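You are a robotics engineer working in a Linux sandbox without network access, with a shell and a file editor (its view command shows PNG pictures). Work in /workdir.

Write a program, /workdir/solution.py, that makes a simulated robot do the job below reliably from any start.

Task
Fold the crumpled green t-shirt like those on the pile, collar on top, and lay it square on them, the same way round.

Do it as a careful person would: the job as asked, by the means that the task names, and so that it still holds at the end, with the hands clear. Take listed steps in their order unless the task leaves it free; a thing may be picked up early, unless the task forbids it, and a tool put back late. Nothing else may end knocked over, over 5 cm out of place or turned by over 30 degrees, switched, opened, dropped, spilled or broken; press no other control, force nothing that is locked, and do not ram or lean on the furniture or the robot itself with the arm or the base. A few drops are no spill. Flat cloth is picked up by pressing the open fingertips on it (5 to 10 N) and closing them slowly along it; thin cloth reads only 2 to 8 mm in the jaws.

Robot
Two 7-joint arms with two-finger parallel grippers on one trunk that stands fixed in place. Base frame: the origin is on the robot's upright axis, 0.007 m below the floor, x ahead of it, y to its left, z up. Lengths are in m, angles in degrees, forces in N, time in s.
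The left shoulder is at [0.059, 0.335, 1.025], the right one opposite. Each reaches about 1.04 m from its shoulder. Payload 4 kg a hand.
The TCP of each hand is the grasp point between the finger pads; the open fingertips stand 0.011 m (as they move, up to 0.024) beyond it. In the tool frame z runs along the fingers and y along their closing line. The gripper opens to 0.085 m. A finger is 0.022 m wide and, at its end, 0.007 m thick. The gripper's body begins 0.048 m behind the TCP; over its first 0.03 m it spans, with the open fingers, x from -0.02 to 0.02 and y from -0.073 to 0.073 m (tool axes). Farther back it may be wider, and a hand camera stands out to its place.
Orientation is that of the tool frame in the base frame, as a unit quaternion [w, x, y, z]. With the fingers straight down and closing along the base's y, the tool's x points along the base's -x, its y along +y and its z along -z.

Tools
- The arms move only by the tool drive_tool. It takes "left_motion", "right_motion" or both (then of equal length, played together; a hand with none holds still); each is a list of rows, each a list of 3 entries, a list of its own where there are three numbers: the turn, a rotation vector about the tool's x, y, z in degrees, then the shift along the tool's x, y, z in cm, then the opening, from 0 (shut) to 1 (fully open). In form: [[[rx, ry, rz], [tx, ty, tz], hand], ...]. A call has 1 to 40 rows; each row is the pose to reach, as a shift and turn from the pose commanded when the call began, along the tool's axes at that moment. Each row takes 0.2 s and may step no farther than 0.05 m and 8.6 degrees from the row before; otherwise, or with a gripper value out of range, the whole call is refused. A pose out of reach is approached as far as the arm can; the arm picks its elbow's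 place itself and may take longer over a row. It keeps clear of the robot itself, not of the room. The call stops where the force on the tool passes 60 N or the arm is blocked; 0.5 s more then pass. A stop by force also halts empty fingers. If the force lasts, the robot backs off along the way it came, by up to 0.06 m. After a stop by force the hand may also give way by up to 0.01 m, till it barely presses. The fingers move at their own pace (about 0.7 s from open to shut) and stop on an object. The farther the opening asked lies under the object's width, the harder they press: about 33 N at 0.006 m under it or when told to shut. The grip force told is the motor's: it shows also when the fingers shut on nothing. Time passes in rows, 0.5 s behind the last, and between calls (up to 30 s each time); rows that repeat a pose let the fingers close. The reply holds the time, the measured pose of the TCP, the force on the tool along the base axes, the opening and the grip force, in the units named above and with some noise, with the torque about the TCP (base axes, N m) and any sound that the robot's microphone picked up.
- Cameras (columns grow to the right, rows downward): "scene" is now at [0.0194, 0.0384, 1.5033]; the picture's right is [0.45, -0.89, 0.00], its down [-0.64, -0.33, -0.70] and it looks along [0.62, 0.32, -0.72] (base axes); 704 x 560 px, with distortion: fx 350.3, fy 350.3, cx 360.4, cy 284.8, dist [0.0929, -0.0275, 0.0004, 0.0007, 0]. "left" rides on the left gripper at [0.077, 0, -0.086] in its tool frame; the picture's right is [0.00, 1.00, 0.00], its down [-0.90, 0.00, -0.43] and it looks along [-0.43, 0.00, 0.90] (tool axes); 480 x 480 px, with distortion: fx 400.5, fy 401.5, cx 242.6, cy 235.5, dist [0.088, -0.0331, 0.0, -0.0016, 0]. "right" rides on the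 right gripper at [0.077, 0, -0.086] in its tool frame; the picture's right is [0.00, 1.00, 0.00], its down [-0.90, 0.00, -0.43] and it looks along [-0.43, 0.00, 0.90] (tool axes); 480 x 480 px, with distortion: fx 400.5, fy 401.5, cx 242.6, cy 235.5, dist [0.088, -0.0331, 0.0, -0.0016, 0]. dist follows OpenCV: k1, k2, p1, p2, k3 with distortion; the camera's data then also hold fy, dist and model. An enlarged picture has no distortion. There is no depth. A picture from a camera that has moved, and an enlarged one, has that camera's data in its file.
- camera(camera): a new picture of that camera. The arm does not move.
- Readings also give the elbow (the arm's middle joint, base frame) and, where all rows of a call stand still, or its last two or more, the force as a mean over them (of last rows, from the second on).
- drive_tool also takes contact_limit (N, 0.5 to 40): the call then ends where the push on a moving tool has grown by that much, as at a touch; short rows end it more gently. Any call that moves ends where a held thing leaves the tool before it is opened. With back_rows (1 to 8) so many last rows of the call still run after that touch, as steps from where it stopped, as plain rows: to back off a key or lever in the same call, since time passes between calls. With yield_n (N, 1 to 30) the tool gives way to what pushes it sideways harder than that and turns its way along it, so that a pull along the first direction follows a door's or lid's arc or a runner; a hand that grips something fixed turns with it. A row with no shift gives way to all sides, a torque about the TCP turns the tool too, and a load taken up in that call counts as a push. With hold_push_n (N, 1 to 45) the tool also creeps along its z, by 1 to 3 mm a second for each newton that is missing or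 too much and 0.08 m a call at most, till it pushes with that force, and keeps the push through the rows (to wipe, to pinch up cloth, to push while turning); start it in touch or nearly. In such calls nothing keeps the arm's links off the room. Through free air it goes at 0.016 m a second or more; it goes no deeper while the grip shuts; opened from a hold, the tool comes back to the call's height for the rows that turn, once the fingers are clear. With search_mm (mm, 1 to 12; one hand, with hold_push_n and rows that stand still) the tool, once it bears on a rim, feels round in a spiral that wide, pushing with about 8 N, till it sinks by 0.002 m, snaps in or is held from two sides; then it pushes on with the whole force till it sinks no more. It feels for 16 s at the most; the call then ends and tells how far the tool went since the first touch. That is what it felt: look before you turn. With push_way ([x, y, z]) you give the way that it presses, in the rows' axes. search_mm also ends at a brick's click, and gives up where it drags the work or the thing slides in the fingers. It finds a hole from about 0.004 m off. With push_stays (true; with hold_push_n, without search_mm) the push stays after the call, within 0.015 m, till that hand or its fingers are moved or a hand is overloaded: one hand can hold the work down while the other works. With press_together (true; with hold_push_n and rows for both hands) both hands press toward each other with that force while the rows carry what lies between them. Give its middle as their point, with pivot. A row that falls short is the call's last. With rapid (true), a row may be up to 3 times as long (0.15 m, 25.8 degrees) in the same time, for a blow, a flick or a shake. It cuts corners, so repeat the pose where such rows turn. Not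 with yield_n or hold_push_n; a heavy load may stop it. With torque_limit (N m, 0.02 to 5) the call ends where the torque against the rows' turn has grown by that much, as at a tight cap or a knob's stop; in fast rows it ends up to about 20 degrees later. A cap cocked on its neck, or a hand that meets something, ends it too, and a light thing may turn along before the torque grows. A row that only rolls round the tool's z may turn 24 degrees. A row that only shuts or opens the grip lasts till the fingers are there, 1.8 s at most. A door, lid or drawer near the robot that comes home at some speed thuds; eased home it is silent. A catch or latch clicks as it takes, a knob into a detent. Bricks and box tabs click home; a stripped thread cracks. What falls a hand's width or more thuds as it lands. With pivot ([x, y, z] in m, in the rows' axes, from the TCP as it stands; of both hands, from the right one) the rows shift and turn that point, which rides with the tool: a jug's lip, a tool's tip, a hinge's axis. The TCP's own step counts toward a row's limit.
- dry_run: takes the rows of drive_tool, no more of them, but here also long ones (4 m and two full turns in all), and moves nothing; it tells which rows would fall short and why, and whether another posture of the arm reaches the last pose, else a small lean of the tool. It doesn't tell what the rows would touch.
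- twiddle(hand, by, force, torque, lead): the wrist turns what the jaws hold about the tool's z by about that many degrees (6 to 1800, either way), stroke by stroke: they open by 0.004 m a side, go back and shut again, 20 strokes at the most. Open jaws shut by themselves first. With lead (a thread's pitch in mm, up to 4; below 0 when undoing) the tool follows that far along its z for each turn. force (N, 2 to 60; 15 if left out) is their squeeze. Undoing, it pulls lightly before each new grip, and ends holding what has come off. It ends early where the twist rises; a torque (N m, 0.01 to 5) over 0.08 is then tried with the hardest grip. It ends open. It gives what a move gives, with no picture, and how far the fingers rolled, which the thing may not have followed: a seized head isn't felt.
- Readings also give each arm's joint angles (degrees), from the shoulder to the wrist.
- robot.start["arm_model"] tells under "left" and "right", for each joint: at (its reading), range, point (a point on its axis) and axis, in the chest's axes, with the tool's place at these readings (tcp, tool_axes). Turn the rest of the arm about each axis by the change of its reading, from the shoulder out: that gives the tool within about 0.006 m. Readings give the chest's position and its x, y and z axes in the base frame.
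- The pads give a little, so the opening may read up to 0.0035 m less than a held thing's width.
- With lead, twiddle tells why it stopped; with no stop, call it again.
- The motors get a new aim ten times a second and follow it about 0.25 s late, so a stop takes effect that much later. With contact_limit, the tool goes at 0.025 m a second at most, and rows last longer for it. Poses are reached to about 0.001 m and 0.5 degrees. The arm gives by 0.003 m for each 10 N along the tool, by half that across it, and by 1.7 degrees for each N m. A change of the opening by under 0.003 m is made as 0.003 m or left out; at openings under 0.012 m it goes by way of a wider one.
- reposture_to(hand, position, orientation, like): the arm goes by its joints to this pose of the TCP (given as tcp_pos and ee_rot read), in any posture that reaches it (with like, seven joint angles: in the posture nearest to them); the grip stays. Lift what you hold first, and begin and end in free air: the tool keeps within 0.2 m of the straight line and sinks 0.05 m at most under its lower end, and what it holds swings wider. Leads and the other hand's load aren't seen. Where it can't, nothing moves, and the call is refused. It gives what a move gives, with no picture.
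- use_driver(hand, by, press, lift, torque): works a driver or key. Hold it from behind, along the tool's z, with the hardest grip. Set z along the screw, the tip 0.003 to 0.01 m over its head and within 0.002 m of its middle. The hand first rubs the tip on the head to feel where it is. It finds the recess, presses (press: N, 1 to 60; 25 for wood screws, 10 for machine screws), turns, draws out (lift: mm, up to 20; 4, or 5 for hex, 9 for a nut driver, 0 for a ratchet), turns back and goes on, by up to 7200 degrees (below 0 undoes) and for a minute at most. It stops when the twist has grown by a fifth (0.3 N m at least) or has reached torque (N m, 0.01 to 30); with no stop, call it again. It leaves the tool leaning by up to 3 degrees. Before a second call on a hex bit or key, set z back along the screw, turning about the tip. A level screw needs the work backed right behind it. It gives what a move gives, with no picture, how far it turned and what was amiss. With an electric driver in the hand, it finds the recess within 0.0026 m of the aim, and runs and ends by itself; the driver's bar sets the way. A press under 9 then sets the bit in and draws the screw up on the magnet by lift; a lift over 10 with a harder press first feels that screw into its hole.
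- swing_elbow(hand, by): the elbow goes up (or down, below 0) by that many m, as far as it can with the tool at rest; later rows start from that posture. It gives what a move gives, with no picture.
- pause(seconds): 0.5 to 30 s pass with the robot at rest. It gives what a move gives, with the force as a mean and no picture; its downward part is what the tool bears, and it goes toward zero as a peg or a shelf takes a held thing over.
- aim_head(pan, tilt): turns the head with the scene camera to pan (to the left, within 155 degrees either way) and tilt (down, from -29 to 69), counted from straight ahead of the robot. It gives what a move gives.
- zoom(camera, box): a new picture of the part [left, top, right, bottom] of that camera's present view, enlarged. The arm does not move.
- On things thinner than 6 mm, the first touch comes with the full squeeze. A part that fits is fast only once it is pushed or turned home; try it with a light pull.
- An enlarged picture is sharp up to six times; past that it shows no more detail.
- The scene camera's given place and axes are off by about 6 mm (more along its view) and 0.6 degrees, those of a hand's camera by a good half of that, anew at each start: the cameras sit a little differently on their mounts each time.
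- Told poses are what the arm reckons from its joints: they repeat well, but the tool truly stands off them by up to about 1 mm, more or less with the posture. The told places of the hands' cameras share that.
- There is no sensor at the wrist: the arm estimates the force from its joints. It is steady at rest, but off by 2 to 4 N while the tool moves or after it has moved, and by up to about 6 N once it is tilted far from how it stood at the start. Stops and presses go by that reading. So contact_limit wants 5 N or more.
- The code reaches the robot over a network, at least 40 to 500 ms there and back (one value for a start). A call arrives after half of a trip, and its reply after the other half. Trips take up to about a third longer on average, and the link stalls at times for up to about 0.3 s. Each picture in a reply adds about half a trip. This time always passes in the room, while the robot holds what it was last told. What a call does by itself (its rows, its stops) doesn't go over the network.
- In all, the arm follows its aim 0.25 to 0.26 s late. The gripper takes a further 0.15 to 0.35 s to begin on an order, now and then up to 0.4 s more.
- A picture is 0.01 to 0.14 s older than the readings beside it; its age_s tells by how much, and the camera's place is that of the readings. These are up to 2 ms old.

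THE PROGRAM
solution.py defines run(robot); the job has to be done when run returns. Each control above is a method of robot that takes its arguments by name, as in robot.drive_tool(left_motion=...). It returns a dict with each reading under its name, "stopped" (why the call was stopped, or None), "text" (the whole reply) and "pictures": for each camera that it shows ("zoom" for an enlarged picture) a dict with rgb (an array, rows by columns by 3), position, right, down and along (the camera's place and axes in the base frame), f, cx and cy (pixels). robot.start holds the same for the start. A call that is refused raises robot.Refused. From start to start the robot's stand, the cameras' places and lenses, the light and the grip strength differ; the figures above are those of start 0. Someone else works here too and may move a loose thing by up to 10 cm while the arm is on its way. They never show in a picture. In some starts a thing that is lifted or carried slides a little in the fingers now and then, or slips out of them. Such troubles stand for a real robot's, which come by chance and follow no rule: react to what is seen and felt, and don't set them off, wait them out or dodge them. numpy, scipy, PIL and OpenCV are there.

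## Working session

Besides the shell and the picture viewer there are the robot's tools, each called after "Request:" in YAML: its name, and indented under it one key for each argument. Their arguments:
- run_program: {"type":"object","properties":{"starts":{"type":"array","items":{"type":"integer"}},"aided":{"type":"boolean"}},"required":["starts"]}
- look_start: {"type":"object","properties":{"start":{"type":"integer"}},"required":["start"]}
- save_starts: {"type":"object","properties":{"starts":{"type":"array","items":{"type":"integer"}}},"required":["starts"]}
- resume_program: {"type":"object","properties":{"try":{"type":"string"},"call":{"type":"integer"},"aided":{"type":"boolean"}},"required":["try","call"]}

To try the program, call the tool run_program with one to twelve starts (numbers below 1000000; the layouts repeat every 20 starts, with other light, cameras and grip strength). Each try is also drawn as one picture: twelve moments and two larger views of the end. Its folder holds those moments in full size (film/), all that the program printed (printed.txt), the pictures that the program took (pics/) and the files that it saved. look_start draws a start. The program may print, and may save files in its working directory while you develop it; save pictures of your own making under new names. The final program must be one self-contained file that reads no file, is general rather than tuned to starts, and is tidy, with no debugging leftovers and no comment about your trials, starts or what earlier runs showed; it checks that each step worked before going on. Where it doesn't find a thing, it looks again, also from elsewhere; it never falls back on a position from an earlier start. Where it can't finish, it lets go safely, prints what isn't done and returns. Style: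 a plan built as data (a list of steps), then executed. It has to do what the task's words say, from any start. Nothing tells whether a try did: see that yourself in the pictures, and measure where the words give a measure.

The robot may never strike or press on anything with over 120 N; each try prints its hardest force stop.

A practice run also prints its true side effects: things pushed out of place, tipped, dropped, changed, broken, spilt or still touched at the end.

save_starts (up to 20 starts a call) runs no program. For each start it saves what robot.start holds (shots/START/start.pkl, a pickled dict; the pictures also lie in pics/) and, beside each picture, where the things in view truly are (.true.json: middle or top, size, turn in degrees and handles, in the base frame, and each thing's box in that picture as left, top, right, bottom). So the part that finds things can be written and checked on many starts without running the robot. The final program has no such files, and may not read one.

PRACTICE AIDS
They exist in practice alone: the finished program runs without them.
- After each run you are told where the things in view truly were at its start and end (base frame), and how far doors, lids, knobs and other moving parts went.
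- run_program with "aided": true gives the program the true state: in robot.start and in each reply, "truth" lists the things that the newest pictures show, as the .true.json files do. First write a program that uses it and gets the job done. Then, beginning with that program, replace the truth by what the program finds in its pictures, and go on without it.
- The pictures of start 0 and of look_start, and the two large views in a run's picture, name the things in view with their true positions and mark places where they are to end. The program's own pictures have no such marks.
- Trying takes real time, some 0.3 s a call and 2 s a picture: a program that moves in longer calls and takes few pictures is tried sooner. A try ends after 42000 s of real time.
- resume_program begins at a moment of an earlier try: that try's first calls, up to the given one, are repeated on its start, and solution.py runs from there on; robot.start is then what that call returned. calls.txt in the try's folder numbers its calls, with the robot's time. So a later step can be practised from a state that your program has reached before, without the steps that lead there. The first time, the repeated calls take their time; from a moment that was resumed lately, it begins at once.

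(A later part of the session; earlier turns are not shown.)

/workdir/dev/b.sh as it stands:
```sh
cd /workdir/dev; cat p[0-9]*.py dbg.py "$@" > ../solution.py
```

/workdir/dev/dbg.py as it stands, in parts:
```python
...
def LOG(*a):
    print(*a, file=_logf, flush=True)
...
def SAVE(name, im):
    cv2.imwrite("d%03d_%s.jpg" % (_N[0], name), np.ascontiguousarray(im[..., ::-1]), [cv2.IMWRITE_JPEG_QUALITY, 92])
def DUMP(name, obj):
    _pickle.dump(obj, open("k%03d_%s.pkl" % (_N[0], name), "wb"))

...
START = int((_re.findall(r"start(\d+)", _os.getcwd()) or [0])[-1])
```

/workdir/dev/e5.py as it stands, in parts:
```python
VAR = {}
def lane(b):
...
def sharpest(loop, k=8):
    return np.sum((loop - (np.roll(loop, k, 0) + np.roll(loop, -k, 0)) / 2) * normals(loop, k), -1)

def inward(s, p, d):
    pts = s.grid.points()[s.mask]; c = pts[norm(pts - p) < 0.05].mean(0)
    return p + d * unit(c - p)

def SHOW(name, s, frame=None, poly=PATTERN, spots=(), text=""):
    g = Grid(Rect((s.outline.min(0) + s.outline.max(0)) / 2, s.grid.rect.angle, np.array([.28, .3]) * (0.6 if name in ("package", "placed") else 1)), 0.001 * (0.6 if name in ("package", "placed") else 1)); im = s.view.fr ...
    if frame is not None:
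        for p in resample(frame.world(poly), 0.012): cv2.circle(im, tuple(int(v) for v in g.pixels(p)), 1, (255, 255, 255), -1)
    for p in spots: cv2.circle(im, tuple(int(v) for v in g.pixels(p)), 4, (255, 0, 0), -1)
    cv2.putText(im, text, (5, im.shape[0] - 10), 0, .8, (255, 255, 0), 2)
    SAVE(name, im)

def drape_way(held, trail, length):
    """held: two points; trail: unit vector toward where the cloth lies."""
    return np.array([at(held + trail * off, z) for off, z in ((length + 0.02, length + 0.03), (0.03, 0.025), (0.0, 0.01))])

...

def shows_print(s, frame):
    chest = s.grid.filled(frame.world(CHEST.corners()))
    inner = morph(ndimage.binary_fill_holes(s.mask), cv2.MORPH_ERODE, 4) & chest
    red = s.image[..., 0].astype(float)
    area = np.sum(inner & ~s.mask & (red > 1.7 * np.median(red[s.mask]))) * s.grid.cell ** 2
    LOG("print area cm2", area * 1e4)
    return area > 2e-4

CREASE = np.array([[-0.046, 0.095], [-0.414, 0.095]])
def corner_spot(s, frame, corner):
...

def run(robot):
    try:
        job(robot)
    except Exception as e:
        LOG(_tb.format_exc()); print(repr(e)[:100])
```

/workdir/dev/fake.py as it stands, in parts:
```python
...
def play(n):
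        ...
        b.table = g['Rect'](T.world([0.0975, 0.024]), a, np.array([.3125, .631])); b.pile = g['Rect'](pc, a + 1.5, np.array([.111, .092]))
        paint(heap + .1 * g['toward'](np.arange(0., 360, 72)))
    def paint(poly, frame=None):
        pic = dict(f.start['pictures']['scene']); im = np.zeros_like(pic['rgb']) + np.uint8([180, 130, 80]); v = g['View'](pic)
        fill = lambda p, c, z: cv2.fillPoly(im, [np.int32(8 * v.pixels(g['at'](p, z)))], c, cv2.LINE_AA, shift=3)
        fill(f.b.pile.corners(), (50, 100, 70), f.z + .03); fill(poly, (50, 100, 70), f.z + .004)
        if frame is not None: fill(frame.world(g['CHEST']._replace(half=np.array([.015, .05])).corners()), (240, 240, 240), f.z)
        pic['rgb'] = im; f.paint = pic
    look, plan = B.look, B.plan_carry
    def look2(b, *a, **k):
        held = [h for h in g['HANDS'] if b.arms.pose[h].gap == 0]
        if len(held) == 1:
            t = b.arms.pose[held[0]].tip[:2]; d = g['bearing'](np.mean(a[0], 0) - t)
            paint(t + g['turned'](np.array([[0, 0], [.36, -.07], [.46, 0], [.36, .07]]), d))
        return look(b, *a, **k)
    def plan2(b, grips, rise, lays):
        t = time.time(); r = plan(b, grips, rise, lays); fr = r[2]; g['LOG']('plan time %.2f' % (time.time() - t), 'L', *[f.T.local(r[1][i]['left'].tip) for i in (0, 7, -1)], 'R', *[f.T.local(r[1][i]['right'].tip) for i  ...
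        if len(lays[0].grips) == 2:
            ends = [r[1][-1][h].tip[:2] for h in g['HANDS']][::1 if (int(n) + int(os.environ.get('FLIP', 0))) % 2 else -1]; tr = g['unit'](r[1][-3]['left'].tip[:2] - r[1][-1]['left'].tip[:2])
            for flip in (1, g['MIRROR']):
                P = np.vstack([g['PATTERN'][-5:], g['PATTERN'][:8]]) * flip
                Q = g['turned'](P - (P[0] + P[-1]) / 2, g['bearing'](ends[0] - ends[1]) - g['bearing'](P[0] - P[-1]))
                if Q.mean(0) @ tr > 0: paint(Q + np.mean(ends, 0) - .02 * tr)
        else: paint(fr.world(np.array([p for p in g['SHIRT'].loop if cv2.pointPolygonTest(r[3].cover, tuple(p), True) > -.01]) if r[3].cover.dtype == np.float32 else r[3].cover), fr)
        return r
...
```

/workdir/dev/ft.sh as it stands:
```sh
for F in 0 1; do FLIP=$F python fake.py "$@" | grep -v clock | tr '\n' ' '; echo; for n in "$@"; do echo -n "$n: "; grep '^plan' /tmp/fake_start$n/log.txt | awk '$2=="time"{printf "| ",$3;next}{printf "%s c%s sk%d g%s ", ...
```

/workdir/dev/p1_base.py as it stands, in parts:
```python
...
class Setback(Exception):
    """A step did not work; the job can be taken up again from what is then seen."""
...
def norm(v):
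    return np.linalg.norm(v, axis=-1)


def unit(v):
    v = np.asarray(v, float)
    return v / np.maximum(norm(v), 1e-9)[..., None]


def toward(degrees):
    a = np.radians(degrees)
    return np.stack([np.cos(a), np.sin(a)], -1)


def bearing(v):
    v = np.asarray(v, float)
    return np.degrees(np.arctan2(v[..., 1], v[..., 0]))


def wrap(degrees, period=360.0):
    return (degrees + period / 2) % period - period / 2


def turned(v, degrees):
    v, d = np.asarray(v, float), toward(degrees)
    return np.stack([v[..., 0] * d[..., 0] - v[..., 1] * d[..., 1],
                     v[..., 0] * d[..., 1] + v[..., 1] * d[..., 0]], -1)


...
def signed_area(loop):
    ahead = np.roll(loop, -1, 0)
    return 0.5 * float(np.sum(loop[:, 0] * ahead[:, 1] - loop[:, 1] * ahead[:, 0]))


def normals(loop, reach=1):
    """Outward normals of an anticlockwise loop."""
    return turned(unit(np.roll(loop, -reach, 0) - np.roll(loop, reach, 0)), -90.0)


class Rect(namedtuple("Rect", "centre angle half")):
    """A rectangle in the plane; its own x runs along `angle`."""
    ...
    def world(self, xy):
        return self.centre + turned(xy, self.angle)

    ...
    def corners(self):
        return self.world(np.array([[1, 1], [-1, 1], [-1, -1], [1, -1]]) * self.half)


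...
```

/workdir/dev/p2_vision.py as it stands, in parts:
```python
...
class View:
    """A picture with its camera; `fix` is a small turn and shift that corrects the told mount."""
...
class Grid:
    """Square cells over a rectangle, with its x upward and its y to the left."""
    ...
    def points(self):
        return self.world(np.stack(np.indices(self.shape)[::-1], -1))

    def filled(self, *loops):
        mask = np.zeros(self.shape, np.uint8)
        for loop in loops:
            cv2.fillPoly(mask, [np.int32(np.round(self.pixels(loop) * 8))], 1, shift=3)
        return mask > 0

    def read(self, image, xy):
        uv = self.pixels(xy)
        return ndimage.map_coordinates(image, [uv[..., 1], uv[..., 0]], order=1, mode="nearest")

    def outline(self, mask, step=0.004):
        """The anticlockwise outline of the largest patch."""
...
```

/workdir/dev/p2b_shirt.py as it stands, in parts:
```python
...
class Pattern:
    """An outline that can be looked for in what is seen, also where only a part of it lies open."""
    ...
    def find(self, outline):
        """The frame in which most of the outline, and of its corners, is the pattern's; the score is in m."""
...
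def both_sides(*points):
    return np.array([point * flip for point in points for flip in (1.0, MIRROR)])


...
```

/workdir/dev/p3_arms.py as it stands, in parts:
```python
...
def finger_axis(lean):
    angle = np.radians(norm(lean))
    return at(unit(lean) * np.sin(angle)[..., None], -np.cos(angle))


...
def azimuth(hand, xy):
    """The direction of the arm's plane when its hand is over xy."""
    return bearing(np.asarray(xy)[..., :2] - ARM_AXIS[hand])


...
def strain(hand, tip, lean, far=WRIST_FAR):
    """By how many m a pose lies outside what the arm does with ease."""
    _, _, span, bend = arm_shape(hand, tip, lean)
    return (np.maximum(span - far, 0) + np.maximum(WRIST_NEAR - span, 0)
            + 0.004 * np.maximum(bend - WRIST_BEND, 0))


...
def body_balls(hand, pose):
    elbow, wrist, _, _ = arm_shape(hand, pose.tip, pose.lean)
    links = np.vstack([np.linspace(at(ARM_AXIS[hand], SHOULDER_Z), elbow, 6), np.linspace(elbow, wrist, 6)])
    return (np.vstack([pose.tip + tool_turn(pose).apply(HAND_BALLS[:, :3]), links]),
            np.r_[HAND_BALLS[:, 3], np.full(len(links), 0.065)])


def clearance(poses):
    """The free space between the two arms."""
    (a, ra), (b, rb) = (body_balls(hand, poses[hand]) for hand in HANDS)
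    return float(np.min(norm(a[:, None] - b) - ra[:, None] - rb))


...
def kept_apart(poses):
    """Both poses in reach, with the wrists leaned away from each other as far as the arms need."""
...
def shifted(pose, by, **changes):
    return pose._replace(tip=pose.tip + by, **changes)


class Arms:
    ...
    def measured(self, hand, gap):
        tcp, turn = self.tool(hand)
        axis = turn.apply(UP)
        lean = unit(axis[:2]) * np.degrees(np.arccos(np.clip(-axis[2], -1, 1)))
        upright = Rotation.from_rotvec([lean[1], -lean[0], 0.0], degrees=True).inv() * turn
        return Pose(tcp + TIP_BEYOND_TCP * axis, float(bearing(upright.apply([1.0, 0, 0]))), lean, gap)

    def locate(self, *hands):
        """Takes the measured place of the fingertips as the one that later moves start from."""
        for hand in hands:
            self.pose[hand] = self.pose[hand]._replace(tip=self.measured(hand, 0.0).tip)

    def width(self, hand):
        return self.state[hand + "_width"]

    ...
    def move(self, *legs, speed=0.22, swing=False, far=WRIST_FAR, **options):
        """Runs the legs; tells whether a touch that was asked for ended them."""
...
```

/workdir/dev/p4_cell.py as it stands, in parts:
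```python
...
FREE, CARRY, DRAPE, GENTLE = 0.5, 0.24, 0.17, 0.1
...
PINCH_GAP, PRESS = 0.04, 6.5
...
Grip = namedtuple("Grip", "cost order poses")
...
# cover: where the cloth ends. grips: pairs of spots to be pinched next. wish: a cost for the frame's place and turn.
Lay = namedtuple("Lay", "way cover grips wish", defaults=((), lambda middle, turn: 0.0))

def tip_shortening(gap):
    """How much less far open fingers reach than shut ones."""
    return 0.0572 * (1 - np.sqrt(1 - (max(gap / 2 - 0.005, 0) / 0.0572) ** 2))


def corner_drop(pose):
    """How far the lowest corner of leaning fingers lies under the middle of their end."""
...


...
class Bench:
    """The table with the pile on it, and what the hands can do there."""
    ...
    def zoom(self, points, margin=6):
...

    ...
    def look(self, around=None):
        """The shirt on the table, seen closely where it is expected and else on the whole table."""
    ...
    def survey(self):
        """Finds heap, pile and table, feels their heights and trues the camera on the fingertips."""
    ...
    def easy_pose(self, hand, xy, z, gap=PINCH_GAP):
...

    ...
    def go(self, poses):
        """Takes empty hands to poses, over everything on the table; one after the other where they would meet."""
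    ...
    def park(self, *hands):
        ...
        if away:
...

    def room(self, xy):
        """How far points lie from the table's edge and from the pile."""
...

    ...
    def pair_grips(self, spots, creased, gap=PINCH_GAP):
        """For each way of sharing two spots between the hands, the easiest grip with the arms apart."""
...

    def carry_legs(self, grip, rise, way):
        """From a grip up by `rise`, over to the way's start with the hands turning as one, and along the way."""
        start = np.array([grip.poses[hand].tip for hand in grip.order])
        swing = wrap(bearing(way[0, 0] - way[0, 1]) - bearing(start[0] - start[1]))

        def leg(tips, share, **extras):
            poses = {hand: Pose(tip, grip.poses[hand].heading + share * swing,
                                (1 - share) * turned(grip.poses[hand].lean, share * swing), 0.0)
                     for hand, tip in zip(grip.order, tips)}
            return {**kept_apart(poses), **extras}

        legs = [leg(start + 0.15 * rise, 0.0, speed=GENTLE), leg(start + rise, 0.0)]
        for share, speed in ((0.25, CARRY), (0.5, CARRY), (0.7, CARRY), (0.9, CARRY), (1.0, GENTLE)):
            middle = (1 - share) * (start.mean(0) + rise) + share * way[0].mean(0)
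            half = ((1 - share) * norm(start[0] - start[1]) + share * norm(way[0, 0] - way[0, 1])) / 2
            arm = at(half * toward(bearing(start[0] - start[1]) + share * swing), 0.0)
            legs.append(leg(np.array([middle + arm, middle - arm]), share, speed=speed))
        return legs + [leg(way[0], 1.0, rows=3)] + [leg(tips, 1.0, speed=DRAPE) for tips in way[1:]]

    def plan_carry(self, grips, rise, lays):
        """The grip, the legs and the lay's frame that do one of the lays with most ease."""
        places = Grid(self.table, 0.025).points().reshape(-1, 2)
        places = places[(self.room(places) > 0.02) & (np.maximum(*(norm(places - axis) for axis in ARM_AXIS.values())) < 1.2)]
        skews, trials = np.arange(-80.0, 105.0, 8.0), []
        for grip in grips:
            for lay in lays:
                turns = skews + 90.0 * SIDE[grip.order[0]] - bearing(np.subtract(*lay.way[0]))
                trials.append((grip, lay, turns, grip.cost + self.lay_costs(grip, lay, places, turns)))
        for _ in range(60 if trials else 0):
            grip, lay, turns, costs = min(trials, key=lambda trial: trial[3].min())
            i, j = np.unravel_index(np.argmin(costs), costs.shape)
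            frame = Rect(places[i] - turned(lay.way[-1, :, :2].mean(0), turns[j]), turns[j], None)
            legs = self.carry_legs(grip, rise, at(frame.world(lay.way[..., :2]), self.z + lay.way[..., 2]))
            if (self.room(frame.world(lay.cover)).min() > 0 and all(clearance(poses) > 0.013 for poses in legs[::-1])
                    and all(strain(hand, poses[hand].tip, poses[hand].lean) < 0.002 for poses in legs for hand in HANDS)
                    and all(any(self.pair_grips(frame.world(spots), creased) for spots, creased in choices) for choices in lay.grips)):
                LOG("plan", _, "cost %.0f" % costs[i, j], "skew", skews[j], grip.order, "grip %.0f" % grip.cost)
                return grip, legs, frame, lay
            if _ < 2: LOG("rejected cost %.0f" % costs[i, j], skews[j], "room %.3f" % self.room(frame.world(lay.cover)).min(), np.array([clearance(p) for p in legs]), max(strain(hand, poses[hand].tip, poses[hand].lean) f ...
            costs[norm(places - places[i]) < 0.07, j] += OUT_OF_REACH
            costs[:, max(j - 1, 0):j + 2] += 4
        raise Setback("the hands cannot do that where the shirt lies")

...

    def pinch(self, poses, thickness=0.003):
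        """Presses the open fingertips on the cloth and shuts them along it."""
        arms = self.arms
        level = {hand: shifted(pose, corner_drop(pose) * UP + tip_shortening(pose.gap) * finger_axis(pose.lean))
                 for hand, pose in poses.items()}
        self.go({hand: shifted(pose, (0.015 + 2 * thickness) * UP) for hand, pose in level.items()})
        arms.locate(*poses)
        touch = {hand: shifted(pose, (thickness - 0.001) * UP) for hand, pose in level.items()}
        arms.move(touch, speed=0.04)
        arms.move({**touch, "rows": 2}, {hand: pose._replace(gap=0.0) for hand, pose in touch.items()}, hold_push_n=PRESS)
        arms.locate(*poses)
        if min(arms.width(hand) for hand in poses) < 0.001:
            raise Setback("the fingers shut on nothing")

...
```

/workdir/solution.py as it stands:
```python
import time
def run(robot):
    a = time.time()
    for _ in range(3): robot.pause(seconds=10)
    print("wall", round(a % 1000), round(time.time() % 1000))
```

```bash
cd /workdir/dev; cp p4_cell.py old_p4_008.txt; python - <<'E'
s=open('p4_cell.py').read()
s=s.replace('''Lay = namedtuple("Lay", "way cover grips wish", defaults=((), lambda middle, turn: 0.0))''',
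'''# tilt: how far the fingers lean toward the cloth at the end.
Lay = namedtuple("Lay", "way cover grips wish speed tilt", defaults=((), lambda middle, turn: 0.0, DRAPE, 0.0))''')
a=s.index('    def carry_legs'); b=s.index('    def plan_carry')
s=s[:a]+'''    def lay_legs(self, grip, way, lay):
        """The legs along a lay's way, placed in the base frame."""
        swing = wrap(bearing(way[0, 0] - way[0, 1]) - bearing(np.subtract(*(grip.poses[hand].tip for hand in grip.order))))
        tilt = lay.tilt * unit((way[-2] - way[-1]).mean(0)[:2])
        return [{**kept_apart({hand: Pose(tip, grip.poses[hand].heading + swing, tilt * (stage >= len(way) - 2), 0.0)
                               for hand, tip in zip(grip.order, tips)}), "speed": lay.speed}
                for stage, tips in enumerate(way)]

    def lift_legs(self, grip, rise, goal):
        """From a grip up by `rise` and over to a pair of points, with the hands turning as one."""
        start = np.array([grip.poses[hand].tip for hand in grip.order])
        swing = wrap(bearing(goal[0] - goal[1]) - bearing(start[0] - start[1]))

        def leg(tips, share, **extras):
            poses = {hand: Pose(tip, grip.poses[hand].heading + share * swing,
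                                (1 - share) * turned(grip.poses[hand].lean, share * swing), 0.0)
                     for hand, tip in zip(grip.order, tips)}
            return {**kept_apart(poses), **extras}

        legs = [leg(start + 0.15 * rise, 0.0, speed=GENTLE), leg(start + rise, 0.0)]
        for share, speed in ((0.25, CARRY), (0.5, CARRY), (0.7, CARRY), (0.88, DRAPE), (1.0, 0.06)):
            middle = (1 - share) * (start.mean(0) + rise) + share * goal.mean(0)
            half = ((1 - share) * norm(start[0] - start[1]) + share * norm(goal[0] - goal[1])) / 2
            arm = at(half * toward(bearing(start[0] - start[1]) + share * swing), 0.0)
            legs.append(leg(np.array([middle + arm, middle - arm]), share, speed=speed))
        return legs + [leg(goal, 1.0, rows=2)]

    def can_run(self, legs):
        for poses in legs[::-1]:
            if clearance(poses) < 0.013:
                return False
            for hand in HANDS:
                centres, radii = body_balls(hand, poses[hand])
                if strain(hand, poses[hand].tip, poses[hand].lean) > 0.002 or (centres[2:, 2] - radii[2:]).min() < self.z + 0.004:
                    return False
        return True

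'''+s[b:]
a=s.index('            legs = self.carry_legs'); b=s.index('                    and all(any(self.pair_grips')
s=s[:a]+'''            way = at(frame.world(lay.way[..., :2]), self.z + lay.way[..., 2])
            legs = self.lift_legs(grip, rise, way[0]) + self.lay_legs(grip, way, lay)[1:]
            if (self.room(frame.world(lay.cover)).min() > 0 and self.can_run(legs)
'''+s[b:]
a=s.index('    def pinch(self')
s=s[:a]+'''    def pinch(self, poses, inside, thickness=0.003):
        """Presses the open fingertips on the cloth and shuts them along it; after a miss, nearer to `inside`."""
        arms = self.arms
        for attempt in range(3):
            level = {hand: shifted(pose, corner_drop(pose) * UP + tip_shortening(pose.gap) * finger_axis(pose.lean))
                     for hand, pose in poses.items()}
            hover = {hand: shifted(pose, (0.015 + 2 * thickness) * UP) for hand, pose in level.items()}
            if attempt:
                arms.move({**{hand: arms.pose[hand]._replace(gap=pose.gap) for hand, pose in poses.items()}}, hover, speed=GENTLE)
            else:
                self.go(hover)
            arms.locate(*poses)
            touch = {hand: shifted(pose, (thickness - 0.001) * UP) for hand, pose in level.items()}
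            arms.move(touch, speed=0.04)
            arms.move({**touch, "rows": 2}, {hand: pose._replace(gap=0.0) for hand, pose in touch.items()}, hold_push_n=PRESS)
            arms.locate(*poses)
            if max(arms.width(hand) for hand in poses) > 0.02:
                arms.move({hand: arms.pose[hand]._replace(gap=0.0) for hand in poses})
            poses = {hand: shifted(pose, at(0.01 * unit(inside - pose.tip[:2]), 0.0))
                     for hand, pose in poses.items() if arms.width(hand) < 0.0016}
            if not poses:
                return
        raise Setback("the fingers shut on nothing")

    def let_go(self, *hands, away=np.zeros(2)):
        arms = self.arms
        opened = {hand: shifted(arms.pose[hand], 0.001 * UP, gap=0.025) for hand in hands}
        arms.move({**opened, "rows": 3}, {**{hand: shifted(pose, at(0.3 * away, 0.002)) for hand, pose in opened.items()}, "rows": 2},
                  {hand: shifted(pose, at(away, 0.03)) for hand, pose in opened.items()}, speed=GENTLE)

    def put_down(self, legs):
        self.arms.move(*legs)
        self.let_go(*HANDS, away=0.035 * unit(sum(legs[-1][hand].tip[:2] - legs[-2][hand].tip[:2] for hand in HANDS)))
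        self.park()

    def carry(self, sight, grips, rise, lays, thickness=0.003):
        """Pinches the shirt with both hands, lays it out anew and looks at it; gives the lay's frame too."""
        grip, legs, frame, lay = self.plan_carry(grips, rise, lays)
        self.pinch({hand: pose for hand, pose in grip.poses.items() if pose.gap > 0}, sight.outline.mean(0), thickness)
        self.arms.move(*legs[:8])
        SAVE("air", View(self.zoom(np.array([self.arms.pose[h].tip + d * UP for h in HANDS for d in (0.06, self.z - 0.03 - self.arms.pose[h].tip[2])]), 40)).rgb)
        self.put_down(legs[8:])
        return self.look(frame.world(lay.cover)), frame

'''
open('p4_cell.py','w').write(s)

e=open('e5.py').read()
head=e[:e.index('def drape_way')].replace('name in ("package", "placed")','name.startswith("package")')
body='''def drape_way(held, trail, length, drag=0.0, end=0.012):
    """held: two points; trail: unit vector toward where the cloth lies."""
    return np.array([at(held + trail * off, z) for off, z in ((length + drag + 0.01, length + 0.025), (drag + 0.03, end + 0.02), (0.0, end))])

def rounded(s, radius):
    n = normals(s.outline, 4); ray = at(s.outline, VAR["z"]) - s.view.eye
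    t = np.sum(ray[:, :2] * n, -1) / -ray[:, 2]
    return s.outline - n * (radius * (t + np.hypot(1, t) - 1) - 0.004 * t)[:, None]

def open_up(b, s):
    arms, ends = b.arms, lane(b)
    facing = np.sum(normals(s.outline, 8) * unit(s.view.eye[:2] - s.outline), -1)
    q = inward(s, s.outline[np.argmax(sharpest(s.outline) + 0.02 * np.minimum(facing, 0))], 0.015)
    h = min(HANDS, key=lambda h: norm(q - ARM_AXIS[h]))
    SHOW("heap", s, spots=[q])
    for i in range(5):
        b.pinch({h: b.easy_pose(h, q, b.z)}, s.outline.mean(0))
        if i: b.let_go(OTHER[h]); b.park(OTHER[h])
        A = ends[OTHER[h]] + 0.06 * unit(ends[h] - ends[OTHER[h]])
        P = lambda xy, z: Pose(at(xy, b.z + z), float(azimuth(h, xy)), np.zeros(2), 0.)
        shake = [{h: P(A, z), "speed": 0.65} for z in (0.62, 0.49, 0.62, 0.49, 0.62, 0.53)] * VAR["shake"]
        arms.move({h: shifted(arms.pose[h], 0.04 * UP), "speed": GENTLE}, {h: P(A, 0.54), "speed": 0.33}, *shake, {"rows": 2}, {h: P(ends[h], 0.03)})
        s = b.look(np.array(list(ends.values())) + [[.09, .09], [-.09, -.09]])
        loop = rounded(s, 0.005)
        d = norm(loop - arms.pose[h].tip[:2]); LOG("rope length", d.max(), d.min())
        q = inward(s, loop[np.argmax(d + 2 * sharpest(s.outline) - (d < d.max() - 0.04))], 0.015); h = OTHER[h]
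        SHOW("rope", s, spots=[q], text="%.3f" % d.max())
        if d.max() > 0.425: break
    held = arms.pose[OTHER[h]]
    grip = Grip(0.0, HANDS, {h: b.easy_pose(h, q, b.z), OTHER[h]: held})
    half = norm(at(q, b.z) - held.tip) / 2 + 0.004
    pair = np.array([[0, half], [0, -half]])
    lays = [Lay(drape_way(pair, np.array([k, 0]), 0.28, 0.03), np.array([[0, .25], [0, -.25], [k * .29, .12], [k * .29, -.12], [-k * .03, 0]]), [[(np.array([[k * .265, e * .08], [0, e * half]]), False)] for e in (1, -1)]) for k in (1., -1.)]
    return b.carry(s, [grip], 0.15 * UP, lays)[0]

'''+e[e.index('def shows_print'):e.index('CREASE = ')]+'''
CREASE = np.array([[-0.047, 0.095], [-0.416, 0.095]])
WAIST = both_sides(np.array([-0.228, 0.14]))
SHORT = np.array([[-0.047, 0.095], [-0.21, 0.095]])
def corner_spot(s, frame, corner):
    local = SHIRT.near(s.outline, frame, corner)
    out = turned(unit(corner - [-0.2, 0.0] if corner[0] > -0.3 else np.sign(corner)), local.angle)
    tip = s.outline[np.argmin(norm(s.outline - local.world(corner) - 0.08 * out))]
    return inward(s, tip, 0.016), norm(tip - frame.world(corner))

def hull(points):
    return cv2.approxPolyDP(cv2.convexHull(np.float32(points)), 0.008, True)[:, 0]

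def spread(b, s, m, up, used):
    choices = []
    for kind, pair, extra in (("side", np.array([SLEEVE, HEM]), 0), ("side", np.array([SLEEVE, HEM]) * MIRROR, 0), ("hem", both_sides(HEM), 0.05 + 0.1 * (not up)), ("sleeves", both_sides(SLEEVE), 0.06)):
        spots, misses = zip(*(corner_spot(s, m.frame, c) for c in pair))
        choices.append((sum(misses) + extra + 0.02 * used.count(kind), kind, pair, np.array(spots)))
    LOG("misses", np.array([c[0] for c in choices]))
    miss, kind, pair, spots = min(choices, key=lambda c: c[0]); used.append(kind)
    SHOW("open", s, m.frame, spots=spots, text="%.2f up %d" % (m.score, up))
    if not up: pair = pair * MIRROR
    along = unit(pair[0] - pair[1]); trail = turned(along, 90.0); trail *= np.sign(trail @ ([-0.25, 0] - pair[0]))
    sep = min(norm(pair[0] - pair[1]) - VAR["slack"] - 0.012 * (kind != "side"), norm(spots[0] - spots[1]) + 0.02 * (kind == "side"))
    held = pair.mean(0) + 0.015 * trail + np.array([[0.5], [-0.5]]) * along * sep
    length = np.max((PATTERN - held[0]) @ trail)
    nexts = [both_sides(HEM)] if kind == "sleeves" else [WAIST] if VAR["plan"] == "S" else [CREASE, CREASE * MIRROR]
    if kind == "side": nexts = [max(nexts, key=lambda p: p.mean(0) @ trail)]
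    cover = hull(SHIRT.loop[(SHIRT.loop - held[0]) @ trail < length - 0.03 * (kind == "side") + 0.001])
    lays = [Lay(drape_way(held, trail, length, drag, 0.012 if up else 0.025), cover, [[(p, kind != "sleeves") for p in nexts]], lambda *_, cost=cost + more: cost, tilt=tilt)
            for drag, cost in ((VAR["drag"], 0), (0, 15)) for tilt, more in (((0, 0),) if up else ((40, 0), (0, 60)))]
    return b.carry(s, b.pair_grips(spots, False, VAR["sgap"]), at(0.5 * (s.outline.mean(0) - spots.mean(0)), 0.25), lays)[0]

def clipped(x=-1, y=1):
    grid = Grid(Rect(np.array([-0.2, 0]), 0.0, np.array([.3, .3])), 0.001); p = grid.points()
    loop = grid.outline(grid.filled(PATTERN) & (p[..., 0] > x) & (p[..., 1] * np.sign(y) < abs(y)))
    return cv2.approxPolyDP(np.float32(loop), 0.002, True)[:, 0].astype(float)

def edge(frame, loop, start, way):
    own = frame.local(loop) - start
    near = own[np.abs(own @ turned(way, 90.0)) < 0.012] @ way
    return start + np.median(near[near > near.max() - 0.03]) * np.asarray(way)

def half_fold(b, s, m):
    spots = []
    for k in (1, -1):
        f = SHIRT.near(s.outline, m.frame, np.array([-0.15, 0.1 * k]), 0.1)
        e = edge(f, s.outline, np.array([-0.238, 0]), [0, k]); LOG("waist edge", e)
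        spots.append(f.world([-0.228, e[1] - 0.014 * k]))
    spots = np.array(spots); gap = VAR["hgap"]
    SHOW("flat", s, m.frame, spots=spots, text="%.2f" % m.score)
    half = min(norm(spots[0] - spots[1]) / 2 + 0.004, 0.143)
    held = both_sides(np.array([-0.223 + gap / 2, half])); shape = clipped(x=-0.223)
    lay = Lay(drape_way(held, np.array([1.0, 0]), 0.228 - gap / 2, VAR["hdrag"]), shape, [[(SHORT * f, True)] for f in (1, MIRROR)], speed=0.12, tilt=VAR["tilt"])
    s, frame = b.carry(s, b.pair_grips(spots, True, gap), at(np.zeros(2), 0.23), [lay, lay._replace(tilt=0, wish=lambda *_: 30)], 0.004)
    m = Pattern(shape, both_sides(NECK, np.array([-0.223, 0.153]))).find(s.outline)
    LOG("half", m.score, frame.local(m.frame.centre), wrap(m.frame.angle - frame.angle))
    f = SHIRT.near(s.outline, m.frame if norm(m.frame.centre - frame.centre) < 0.06 else frame, np.array([-0.03, 0]), 0.07)
    loop = rounded(s, 0.008); choices = []
    for flip in (np.ones(2), MIRROR):
        e = edge(f, loop, np.array([-0.1, 0.095]) * flip, [-1, 0])
        spots = f.world(np.array([SHORT[0] * flip, e + [0.013, 0]]))
        err = np.mean(cKDTree(s.outline).query(f.world(SHIRT.loop[(SHIRT.loop[:, 0] > -0.21) & (SHIRT.loop[:, 1] * flip[1] > 0.06)]))[0])
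        grips = b.pair_grips(spots, True, VAR["cgap"]); LOG("short", e, err, [g.cost for g in grips])
        if grips: choices.append((err, flip, spots, grips))
    _, flip, spots, grips = min(choices, key=lambda c: c[0])
    SHOW("half", s, f, shape, spots)
    return zigzag(b, s, grips, spots, flip, VAR["cgap"] / 2)

def zigzag(b, s, grips, spots, flip, p, name="package"):
    w = 0.091; H = 0.19 - p; c = VAR["comp"]
    sep = norm(spots[0] - spots[1]) + 0.003
    xs = np.array([SHORT[0, 0], SHORT[0, 0] - sep])
    stages = [(-w + 0.165 - c, H + 0.17), (-w - c + 0.155, H + 0.155), (-w - 0.02 - c, H - 0.02), (-w - 0.02 - c + 0.01, H - 0.025), (w - p - 0.02, 0.028), (w - p, 0.014)]
    way = np.array([[[x, y * flip[1], z] for x in xs] for y, z in stages])
    box = Rect(np.array([-0.112, 0]), 0.0, np.array([0.113, 0.095]))
    lay = Lay(way, box.corners(), [[(way[-1, :, :2], True)]], speed=0.07, tilt=VAR["tilt"])
    s, frame = b.carry(s, grips, at(0.1 * unit(s.outline.mean(0) - spots.mean(0)), 0.25), [lay, lay._replace(tilt=0, wish=lambda *_: 30)], 0.006)
    loop = frame.local(rounded(s, 0.012)) * flip
    LOG(name, "x", loop[:, 0].min(), loop[:, 0].max(), "y", [(round(loop[np.abs(loop[:, 0] - x) < .01, 1].min(), 3), round(loop[np.abs(loop[:, 0] - x) < .01, 1].max(), 3)) for x in (-.05, -.1, -.15, -.19)])
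    if TRUTH: LOG("   own", frame.local(np.array(TRUTH["shirt"]["own_corners"] + [TRUTH["shirt"]["neck"]])).T * flip[:, None], "top", TRUTH["shirt"]["top_z"] - b.z)
    SHOW(name, s, frame, box.corners(), frame.world(way[-1, :, :2]), text="%.3f x %.3f h %.3f" % (*np.ptp(loop, axis=0), TRUTH["shirt"]["top_z"] - b.z if TRUTH else 0))
    return s, frame, flip

def edge_zigzag(b, s, f, flip, turn_over, name):
    loop = rounded(s, 0.01)
    fold = edge(f, loop, np.array([-0.1, 0.06]) * flip, [-1, 0])[0]
    spots = f.world(np.array([edge(f, loop, np.array([x, 0]), [0, flip[1]]) + [dx, -VAR["einset"] * flip[1]] for x, dx in ((-0.055, 0.008), (fold + 0.028, -0.013))]))
    SHOW("half", s, f, spots=spots)
    return zigzag(b, s, b.pair_grips(spots, True, 0.04), spots, flip * (MIRROR if turn_over else 1), 0.02, name)

def plan_v(b, s, m):
    choices = []
    for flip in (np.ones(2), MIRROR):
        pair = CREASE * flip
        frames = [SHIRT.near(s.outline, m.frame, p) for p in pair]
        spots = np.array([f.world(p) for f, p in zip(frames, pair)])
        errs = [np.mean(cKDTree(s.outline).query(f.world(SHIRT.loop[norm(SHIRT.loop - p) < 0.09]))[0]) for f, p in zip(frames, pair)]
        grips = b.pair_grips(spots, True, VAR["cgap"])
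        LOG("crease errs", errs, [g.cost for g in grips], norm(spots[0] - spots[1]))
        if grips: choices.append((sum(errs), flip, spots, grips))
    _, flip, spots, grips = min(choices, key=lambda c: c[0])
    SHOW("flat", s, m.frame, spots=spots, text="%.2f" % m.score)
    p = VAR["cgap"] / 2; flip = flip * MIRROR
    sep = min(norm(spots[0] - spots[1]) + 0.02, 0.377)
    held = np.array([[CREASE[0, 0], 0.093 - p], [CREASE[0, 0] - sep, 0.093 - p]]) * flip
    shape = clipped(y=0.093 * flip[1]); hem = np.array([[-0.414, 0.077], [-0.414, -0.143]]) * flip
    lay = Lay(drape_way(held, np.array([0, -flip[1]]), 0.343 - p, 0.02), shape, [[(hem, True)], [(hem + [0.36, 0], False)], [(SHORT * flip, True)]], speed=0.14, tilt=30)
    s, frame = b.carry(s, grips, at(0.1 * unit(s.outline.mean(0) - spots.mean(0)), 0.25), [lay, lay._replace(tilt=0, wish=lambda *_: 30)])
    P = Pattern(shape, both_sides(NECK)); m = P.find(s.outline)
    LOG("side", m.score, frame.local(m.frame.centre), wrap(m.frame.angle - frame.angle))
    frame = m.frame if norm(m.frame.centre - frame.centre) < 0.06 else frame
    spots = np.array([P.near(s.outline, frame, q, 0.05).world(q) for q in hem])
    top = P.near(s.outline, frame, np.array([-0.05, 0]), 0.12)
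    SHOW("side", s, top, shape, spots)
    half = norm(spots[0] - spots[1]) + 0.003
    pair = lambda x, z: at(top.world(np.array([[x, 0.077], [x, 0.077 - half]]) * flip), b.z + z)
    way = np.array([at(spots, b.z + 0.015), pair(-0.38, 0.04), pair(-0.225, 0.14), pair(-0.08, 0.04), pair(-0.05, 0.018)])
    grip = b.pair_grips(spots, True, 0.03)[0]
    legs = b.lay_legs(grip, way, Lay(None, None, speed=0.13, tilt=30))
    if not b.can_run(legs): legs = b.lay_legs(grip, way, Lay(None, None, speed=0.13))
    b.pinch(grip.poses, s.outline.mean(0), 0.004)
    b.put_down(legs[1:])
    shape = clipped(-0.223, 0.093 * flip[1])
    if hasattr(b.arms.robot, "painter"): b.arms.robot.painter(top.world(shape))
    s = b.look(top.world(shape))
    return edge_zigzag(b, s, SHIRT.near(s.outline, top, np.array([-0.1, -0.15]) * flip, 0.1), flip, True, "package")

def ready(s, m):
    tree = cKDTree(s.outline)
    err = lambda p, r: np.mean(tree.query(SHIRT.near(s.outline, m.frame, p, 0.1).world(SHIRT.loop[norm(SHIRT.loop - p) < r]))[0])
    neck = err(np.array([-0.02, 0]), 0.11); waist = [err(np.array([-0.25, y]), 0.04) for y in (.15, -.15)]
    hem = [np.mean(tree.query(m.frame.world(np.array([[-0.43, y * k] for y in (0.03, 0.07, 0.11)])))[0]) for k in (1, -1)]
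    corner = [err(HEM * f, 0.08) for f in (1, MIRROR)]
    LOG("ready", np.array([neck]), np.array(waist), np.array(hem), np.array(corner))
    return neck < 0.007 and min(hem) < 0.02 and max(hem) < 0.04 and min(corner) < 0.012 and (max(waist) < 0.018 or VAR["plan"] == "V")

def rest(b):
    arms = b.arms
    for h in HANDS: arms.pose[h] = arms.measured(h, 0.0 if arms.width(h) < 0.015 else 0.04)
    holding = [h for h in HANDS if 0.0008 < arms.width(h) < 0.015]
    if len(holding) == 1: b.park(OTHER[holding[0]])
    if holding:
        high = min(arms.pose[h].tip[2] for h in holding) - b.z - 0.02
        mid = np.mean([arms.pose[h].tip[:2] for h in holding], 0); ends = lane(b)
        goal = np.mean([ends[h] for h in holding], 0)
        if high > 0: arms.move({h: shifted(arms.pose[h], at(goal - mid, -high), lean=np.zeros(2)) for h in holding})
        b.let_go(*holding)
    b.park()

STARTS = [1, 2, 5, 10, 13, 14, 19, 15, 0, 3, 12, 7]
def job(robot):
    k = STARTS.index(START)
    VAR.update(plan="SVS"[k % 3], shake=k % 2, cgap=[0.04, 0.03][k // 2 % 2], hgap=[0.03, 0.04][k // 3 % 2], sgap=[0.04, 0.03][k // 2 % 2], slack=[0.03, 0.018][k % 2], drag=0.05,
               hdrag=[0.0, 0.04][k // 2 % 2], tilt=[25, 0][k // 3 % 2], comp=0.02, einset=[0.008, 0.018][k % 2]); LOG(VAR)
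    b = Bench(robot); b.survey(); VAR["z"] = b.z
    LOG("survey", b.z, b.pile_top, b.pile, b.table, len(b.sightings))
    DUMP("bench", dict(z=b.z, pile_top=b.pile_top, pile=tuple(b.pile), table=tuple(b.table), fix=b.fix))
    s, used = b.look(), []
    while b.arms.state["clock"] < 260:
        m = SHIRT.find(s.outline); up = shows_print(s, m.frame); cover = signed_area(s.outline) / signed_area(PATTERN)
        LOG("match", m.score, "up", up, "cover", cover)
        try:
            if m.score < 0.45 or cover < 0.4:
                s = open_up(b, s)
            elif up and m.score > 0.9 and cover > 0.8 and ready(s, m):
                break
            else:
                s = spread(b, s, m, up, used)
        except Setback as e:
            LOG("SETBACK", e); rest(b); s = b.look()
            if "cannot" in str(e): s = open_up(b, s)
    else:
        SHOW("last", s, m.frame); return
    s, frame, flip = (half_fold if VAR["plan"] == "S" else plan_v)(b, s, m)
    if b.arms.state["clock"] < 270: edge_zigzag(b, s, frame, flip, False, "package2")

'''+e[e.index('def run(robot)'):]
open('e7.py','w').write(head+body)
f=open('fake.py').read()
f=f.replace("    look, plan = B.look","    f.painter = paint\n    look, plan = B.look").replace("if len(lays[0].grips) == 2:","if len(lays[0].cover) == 5 and lays[0].cover.dtype != np.float32:")
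f=f.replace("np.array([p for p in g['SHIRT'].loop if cv2.pointPolygonTest(r[3].cover, tuple(p), True) > -.01])","g['PATTERN']")
open('fake.py','w').write(f)
E
sh b.sh e7.py; time sh ft.sh 1 2 5 10 13 14 19 15 0 3 12 7
```

```text
Setback("the arms would be in each other's way") ValueError('min() iterable argument is empty') 
1: 0 c98 sk-8 g0 | 0 c157 sk-8 g36 | 0 c182 sk32 g72 | 0 c49 sk0 g32 | 0 c54 sk0 g41 | 
2: 0 c93 sk-8 g0 | 0 c146 sk-32 g54 | 0 c225 sk-32 g82 | 0 c52 sk0 g37 | 0 c54 sk0 g40 | 
5: 0 c99 sk0 g0 | 0 c151 sk0 g30 | 0 c191 sk32 g71 | 0 c48 sk0 g32 | 0 c53 sk0 g41 | 
10: 0 c96 sk-8 g0 | 0 c147 sk0 g27 | 0 c173 sk-32 g62 | 0 c103 sk0 g84 | 0 c54 sk0 g41 | 
13: 0 c92 sk0 g0 | 0 c133 sk32 g49 | 0 c306 sk104 g14 | 0 c137 sk0 g118 | 0 c57 sk0 g40 | 
14: 0 c99 sk0 g0 | 0 c152 sk0 g30 | 0 c176 sk-32 g64 | 0 c107 sk0 g88 | 
19: 0 c122 sk8 g0 | 0 c260 sk-72 g36 | 0 c198 sk32 g60 | 0 c158 sk0 g93 | 0 c100 sk0 g40 | 
15: 0 c237 sk0 g0 | 0 c237 sk0 g0 | 0 c237 sk0 g0 | 0 c237 sk0 g0 | 0 c237 sk0 g0 | 0 c121 sk0 g33 | 
0: 0 c174 sk-64 g0 | 0 c174 sk-64 g0 | 0 c174 sk-64 g0 | 0 c174 sk-64 g0 | 0 c174 sk-64 g0 | 0 c119 sk8 g51 | 0 c256 sk40 g68 | 0 c114 sk-40 g30 | 0 c116 sk-40 g32 | 
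3: 0 c180 sk-64 g0 | 49 c506 sk-72 g6 | 0 c317 sk32 g65 | 0 c131 sk8 g35 | 0 c134 sk24 g39 | 
12: 0 c186 sk-64 g0 | 0 c186 sk-64 g0 | 0 c186 sk-64 g0 | 0 c186 sk-64 g0 | 0 c186 sk-64 g0 | 0 c186 sk-64 g0 | 0 c186 sk-64 g0 | 0 c186 sk-64 g0 | 
7: 0 c185 sk8 g0 | 0 c185 sk8 g0 | 0 c185 sk8 g0 | 0 c185 sk8 g0 | 0 c185 sk8 g0 | 0 c73 sk8 g6 | 0 c254 sk40 g73 | 0 c118 sk-40 g32 | 0 c115 sk-40 g32 | 
ValueError('min() iterable argument is empty') Setback('the hands cannot do that where the shirt lies') 
1: 0 c98 sk-8 g0 | 0 c155 sk0 g33 | 0 c179 sk-32 g71 | 0 c106 sk0 g86 | 0 c54 sk0 g41 | 
2: 0 c93 sk-8 g0 | 0 c122 sk32 g36 | 1 c318 sk104 g13 | 0 c128 sk0 g110 | 0 c54 sk0 g40 | 
5: 0 c99 sk0 g0 | 0 c152 sk0 g33 | 0 c179 sk-32 g62 | 0 c118 sk0 g99 | 0 c53 sk0 g41 | 
10: 0 c96 sk-8 g0 | 0 c152 sk-8 g33 | 0 c185 sk32 g70 | 0 c107 sk0 g88 | 0 c53 sk0 g41 | 
13: 0 c92 sk0 g0 | 0 c133 sk-32 g45 | 0 c263 sk24 g97 | 0 c59 sk0 g41 | 0 c57 sk0 g40 | 
14: 0 c99 sk0 g0 | 0 c151 sk0 g30 | 0 c177 sk32 g67 | 0 c46 sk0 g31 | 0 c53 sk0 g41 | 
19: 0 c122 sk8 g0 | 14 c301 sk0 g42 | 0 c230 sk32 g87 | 0 c158 sk0 g93 | 0 c100 sk0 g40 | 
15: 0 c237 sk0 g0 | 0 c237 sk0 g0 | 0 c237 sk0 g0 | 0 c237 sk0 g0 | 0 c237 sk0 g0 | 0 c127 sk8 g39 | 
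0: 0 c174 sk-64 g0 | 2 c296 sk-64 g3 | 0 c303 sk32 g63 | 0 c116 sk8 g32 | 0 c124 sk24 g40 | 
3: 0 c180 sk-64 g0 | 0 c180 sk-64 g0 | 0 c180 sk-64 g0 | 0 c180 sk-64 g0 | 0 c180 sk-64 g0 | 0 c125 sk-8 g54 | 0 c241 sk48 g40 | 0 c124 sk-24 g32 | 0 c125 sk-24 g33 | 
12: 0 c186 sk-64 g0 | 0 c163 sk-8 g6 | 
7: 0 c185 sk8 g0 | 0 c207 sk-64 g42 | 0 c302 sk24 g66 | 0 c106 sk24 g35 | 0 c104 sk24 g38 | 
real	2m27.202s
user	2m23.156s
sys	0m4.604s
```

```bash
cd /workdir/dev; for n in 15 12 3 14; do echo == $n; grep -v "^#\|^      " /tmp/fake_start$n/log.txt | cut -c1-220 | sed -n '4,11p'; done; tail -4 /tmp/fake_start15/log.txt
```

```text
== 15
match 0.23542628458479398 up False cover 0.1765721783890254
rope length 0.45896679252462314 0.0031753778409800973
plan 0 cost 237 skew 0.0 ('left', 'right') grip 0
plan time 0.17 L [-0.059  0.289] [-0.194  0.328] [0.126 0.306] R [-0.089 -0.154] [-0.225 -0.124] [ 0.094 -0.146]
print area cm2 0.0
match 1.5312323505000944 up False cover 0.7515605564699385
misses [0.188 0.006 0.335 0.069]
rejected cost 653 -32.0 room 0.021 [0.052 0.063 0.052 0.071 0.082 0.088 0.089 0.089 0.11  0.136] 0.036735004489598766
== 12
match 0.2345620448217093 up False cover 0.1757350630905118
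rope length 0.4586946096527655 0.0014707923062301155
plan 0 cost 186 skew -64.0 ('left', 'right') grip 0
plan time 0.19 L [0.022 0.48 ] [ 0.104 -0.206] [0.24  0.084] R [-0.064  0.045] [-0.306 -0.014] [-0.17   0.276]
print area cm2 0.0
match 1.468132325282327 up False cover 0.7480297818162269
misses [0.19  0.005 0.337 0.069]
plan 0 cost 163 skew -8.0 ('right', 'left') grip 6
== 3
match 0.23709086575169241 up False cover 0.1791406574608307
rope length 0.45879363594546607 0.002100799477250432
plan 0 cost 180 skew -64.0 ('left', 'right') grip 0
plan time 0.20 L [0.02 0.46] [ 0.107 -0.18 ] [0.241 0.11 ] R [-0.063  0.024] [-0.305  0.009] [-0.171  0.3  ]
print area cm2 0.0
match 1.4914046510807313 up False cover 0.7443641792534599
misses [0.006 0.189 0.337 0.067]
rejected cost 277 48.0 room 0.030 [0.237 0.237 0.236 0.239 0.227 0.2   0.184 0.184 0.167 0.163] 0.2503502373811515
== 14
match 0.24118622828259273 up False cover 0.1777801787736619
rope length 0.45921093768400234 0.0034233190127473693
plan 0 cost 99 skew 0.0 ('left', 'right') grip 0
plan time 0.23 L [-0.063  0.329] [0.157 0.304] [-0.163  0.307] R [-0.029 -0.114] [ 0.153 -0.149] [-0.167 -0.147]
print area cm2 0.0
match 1.485737405716201 up False cover 0.7453069061426467
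misses [0.188 0.003 0.336 0.065]
plan 0 cost 151 skew 0.0 ('left', 'right') grip 30
    _, flip, spots, grips = min(choices, key=lambda c: c[0])
                            ~~~^^^^^^^^^^^^^^^^^^^^^^^^^^^^^
ValueError: min() iterable argument is empty
```

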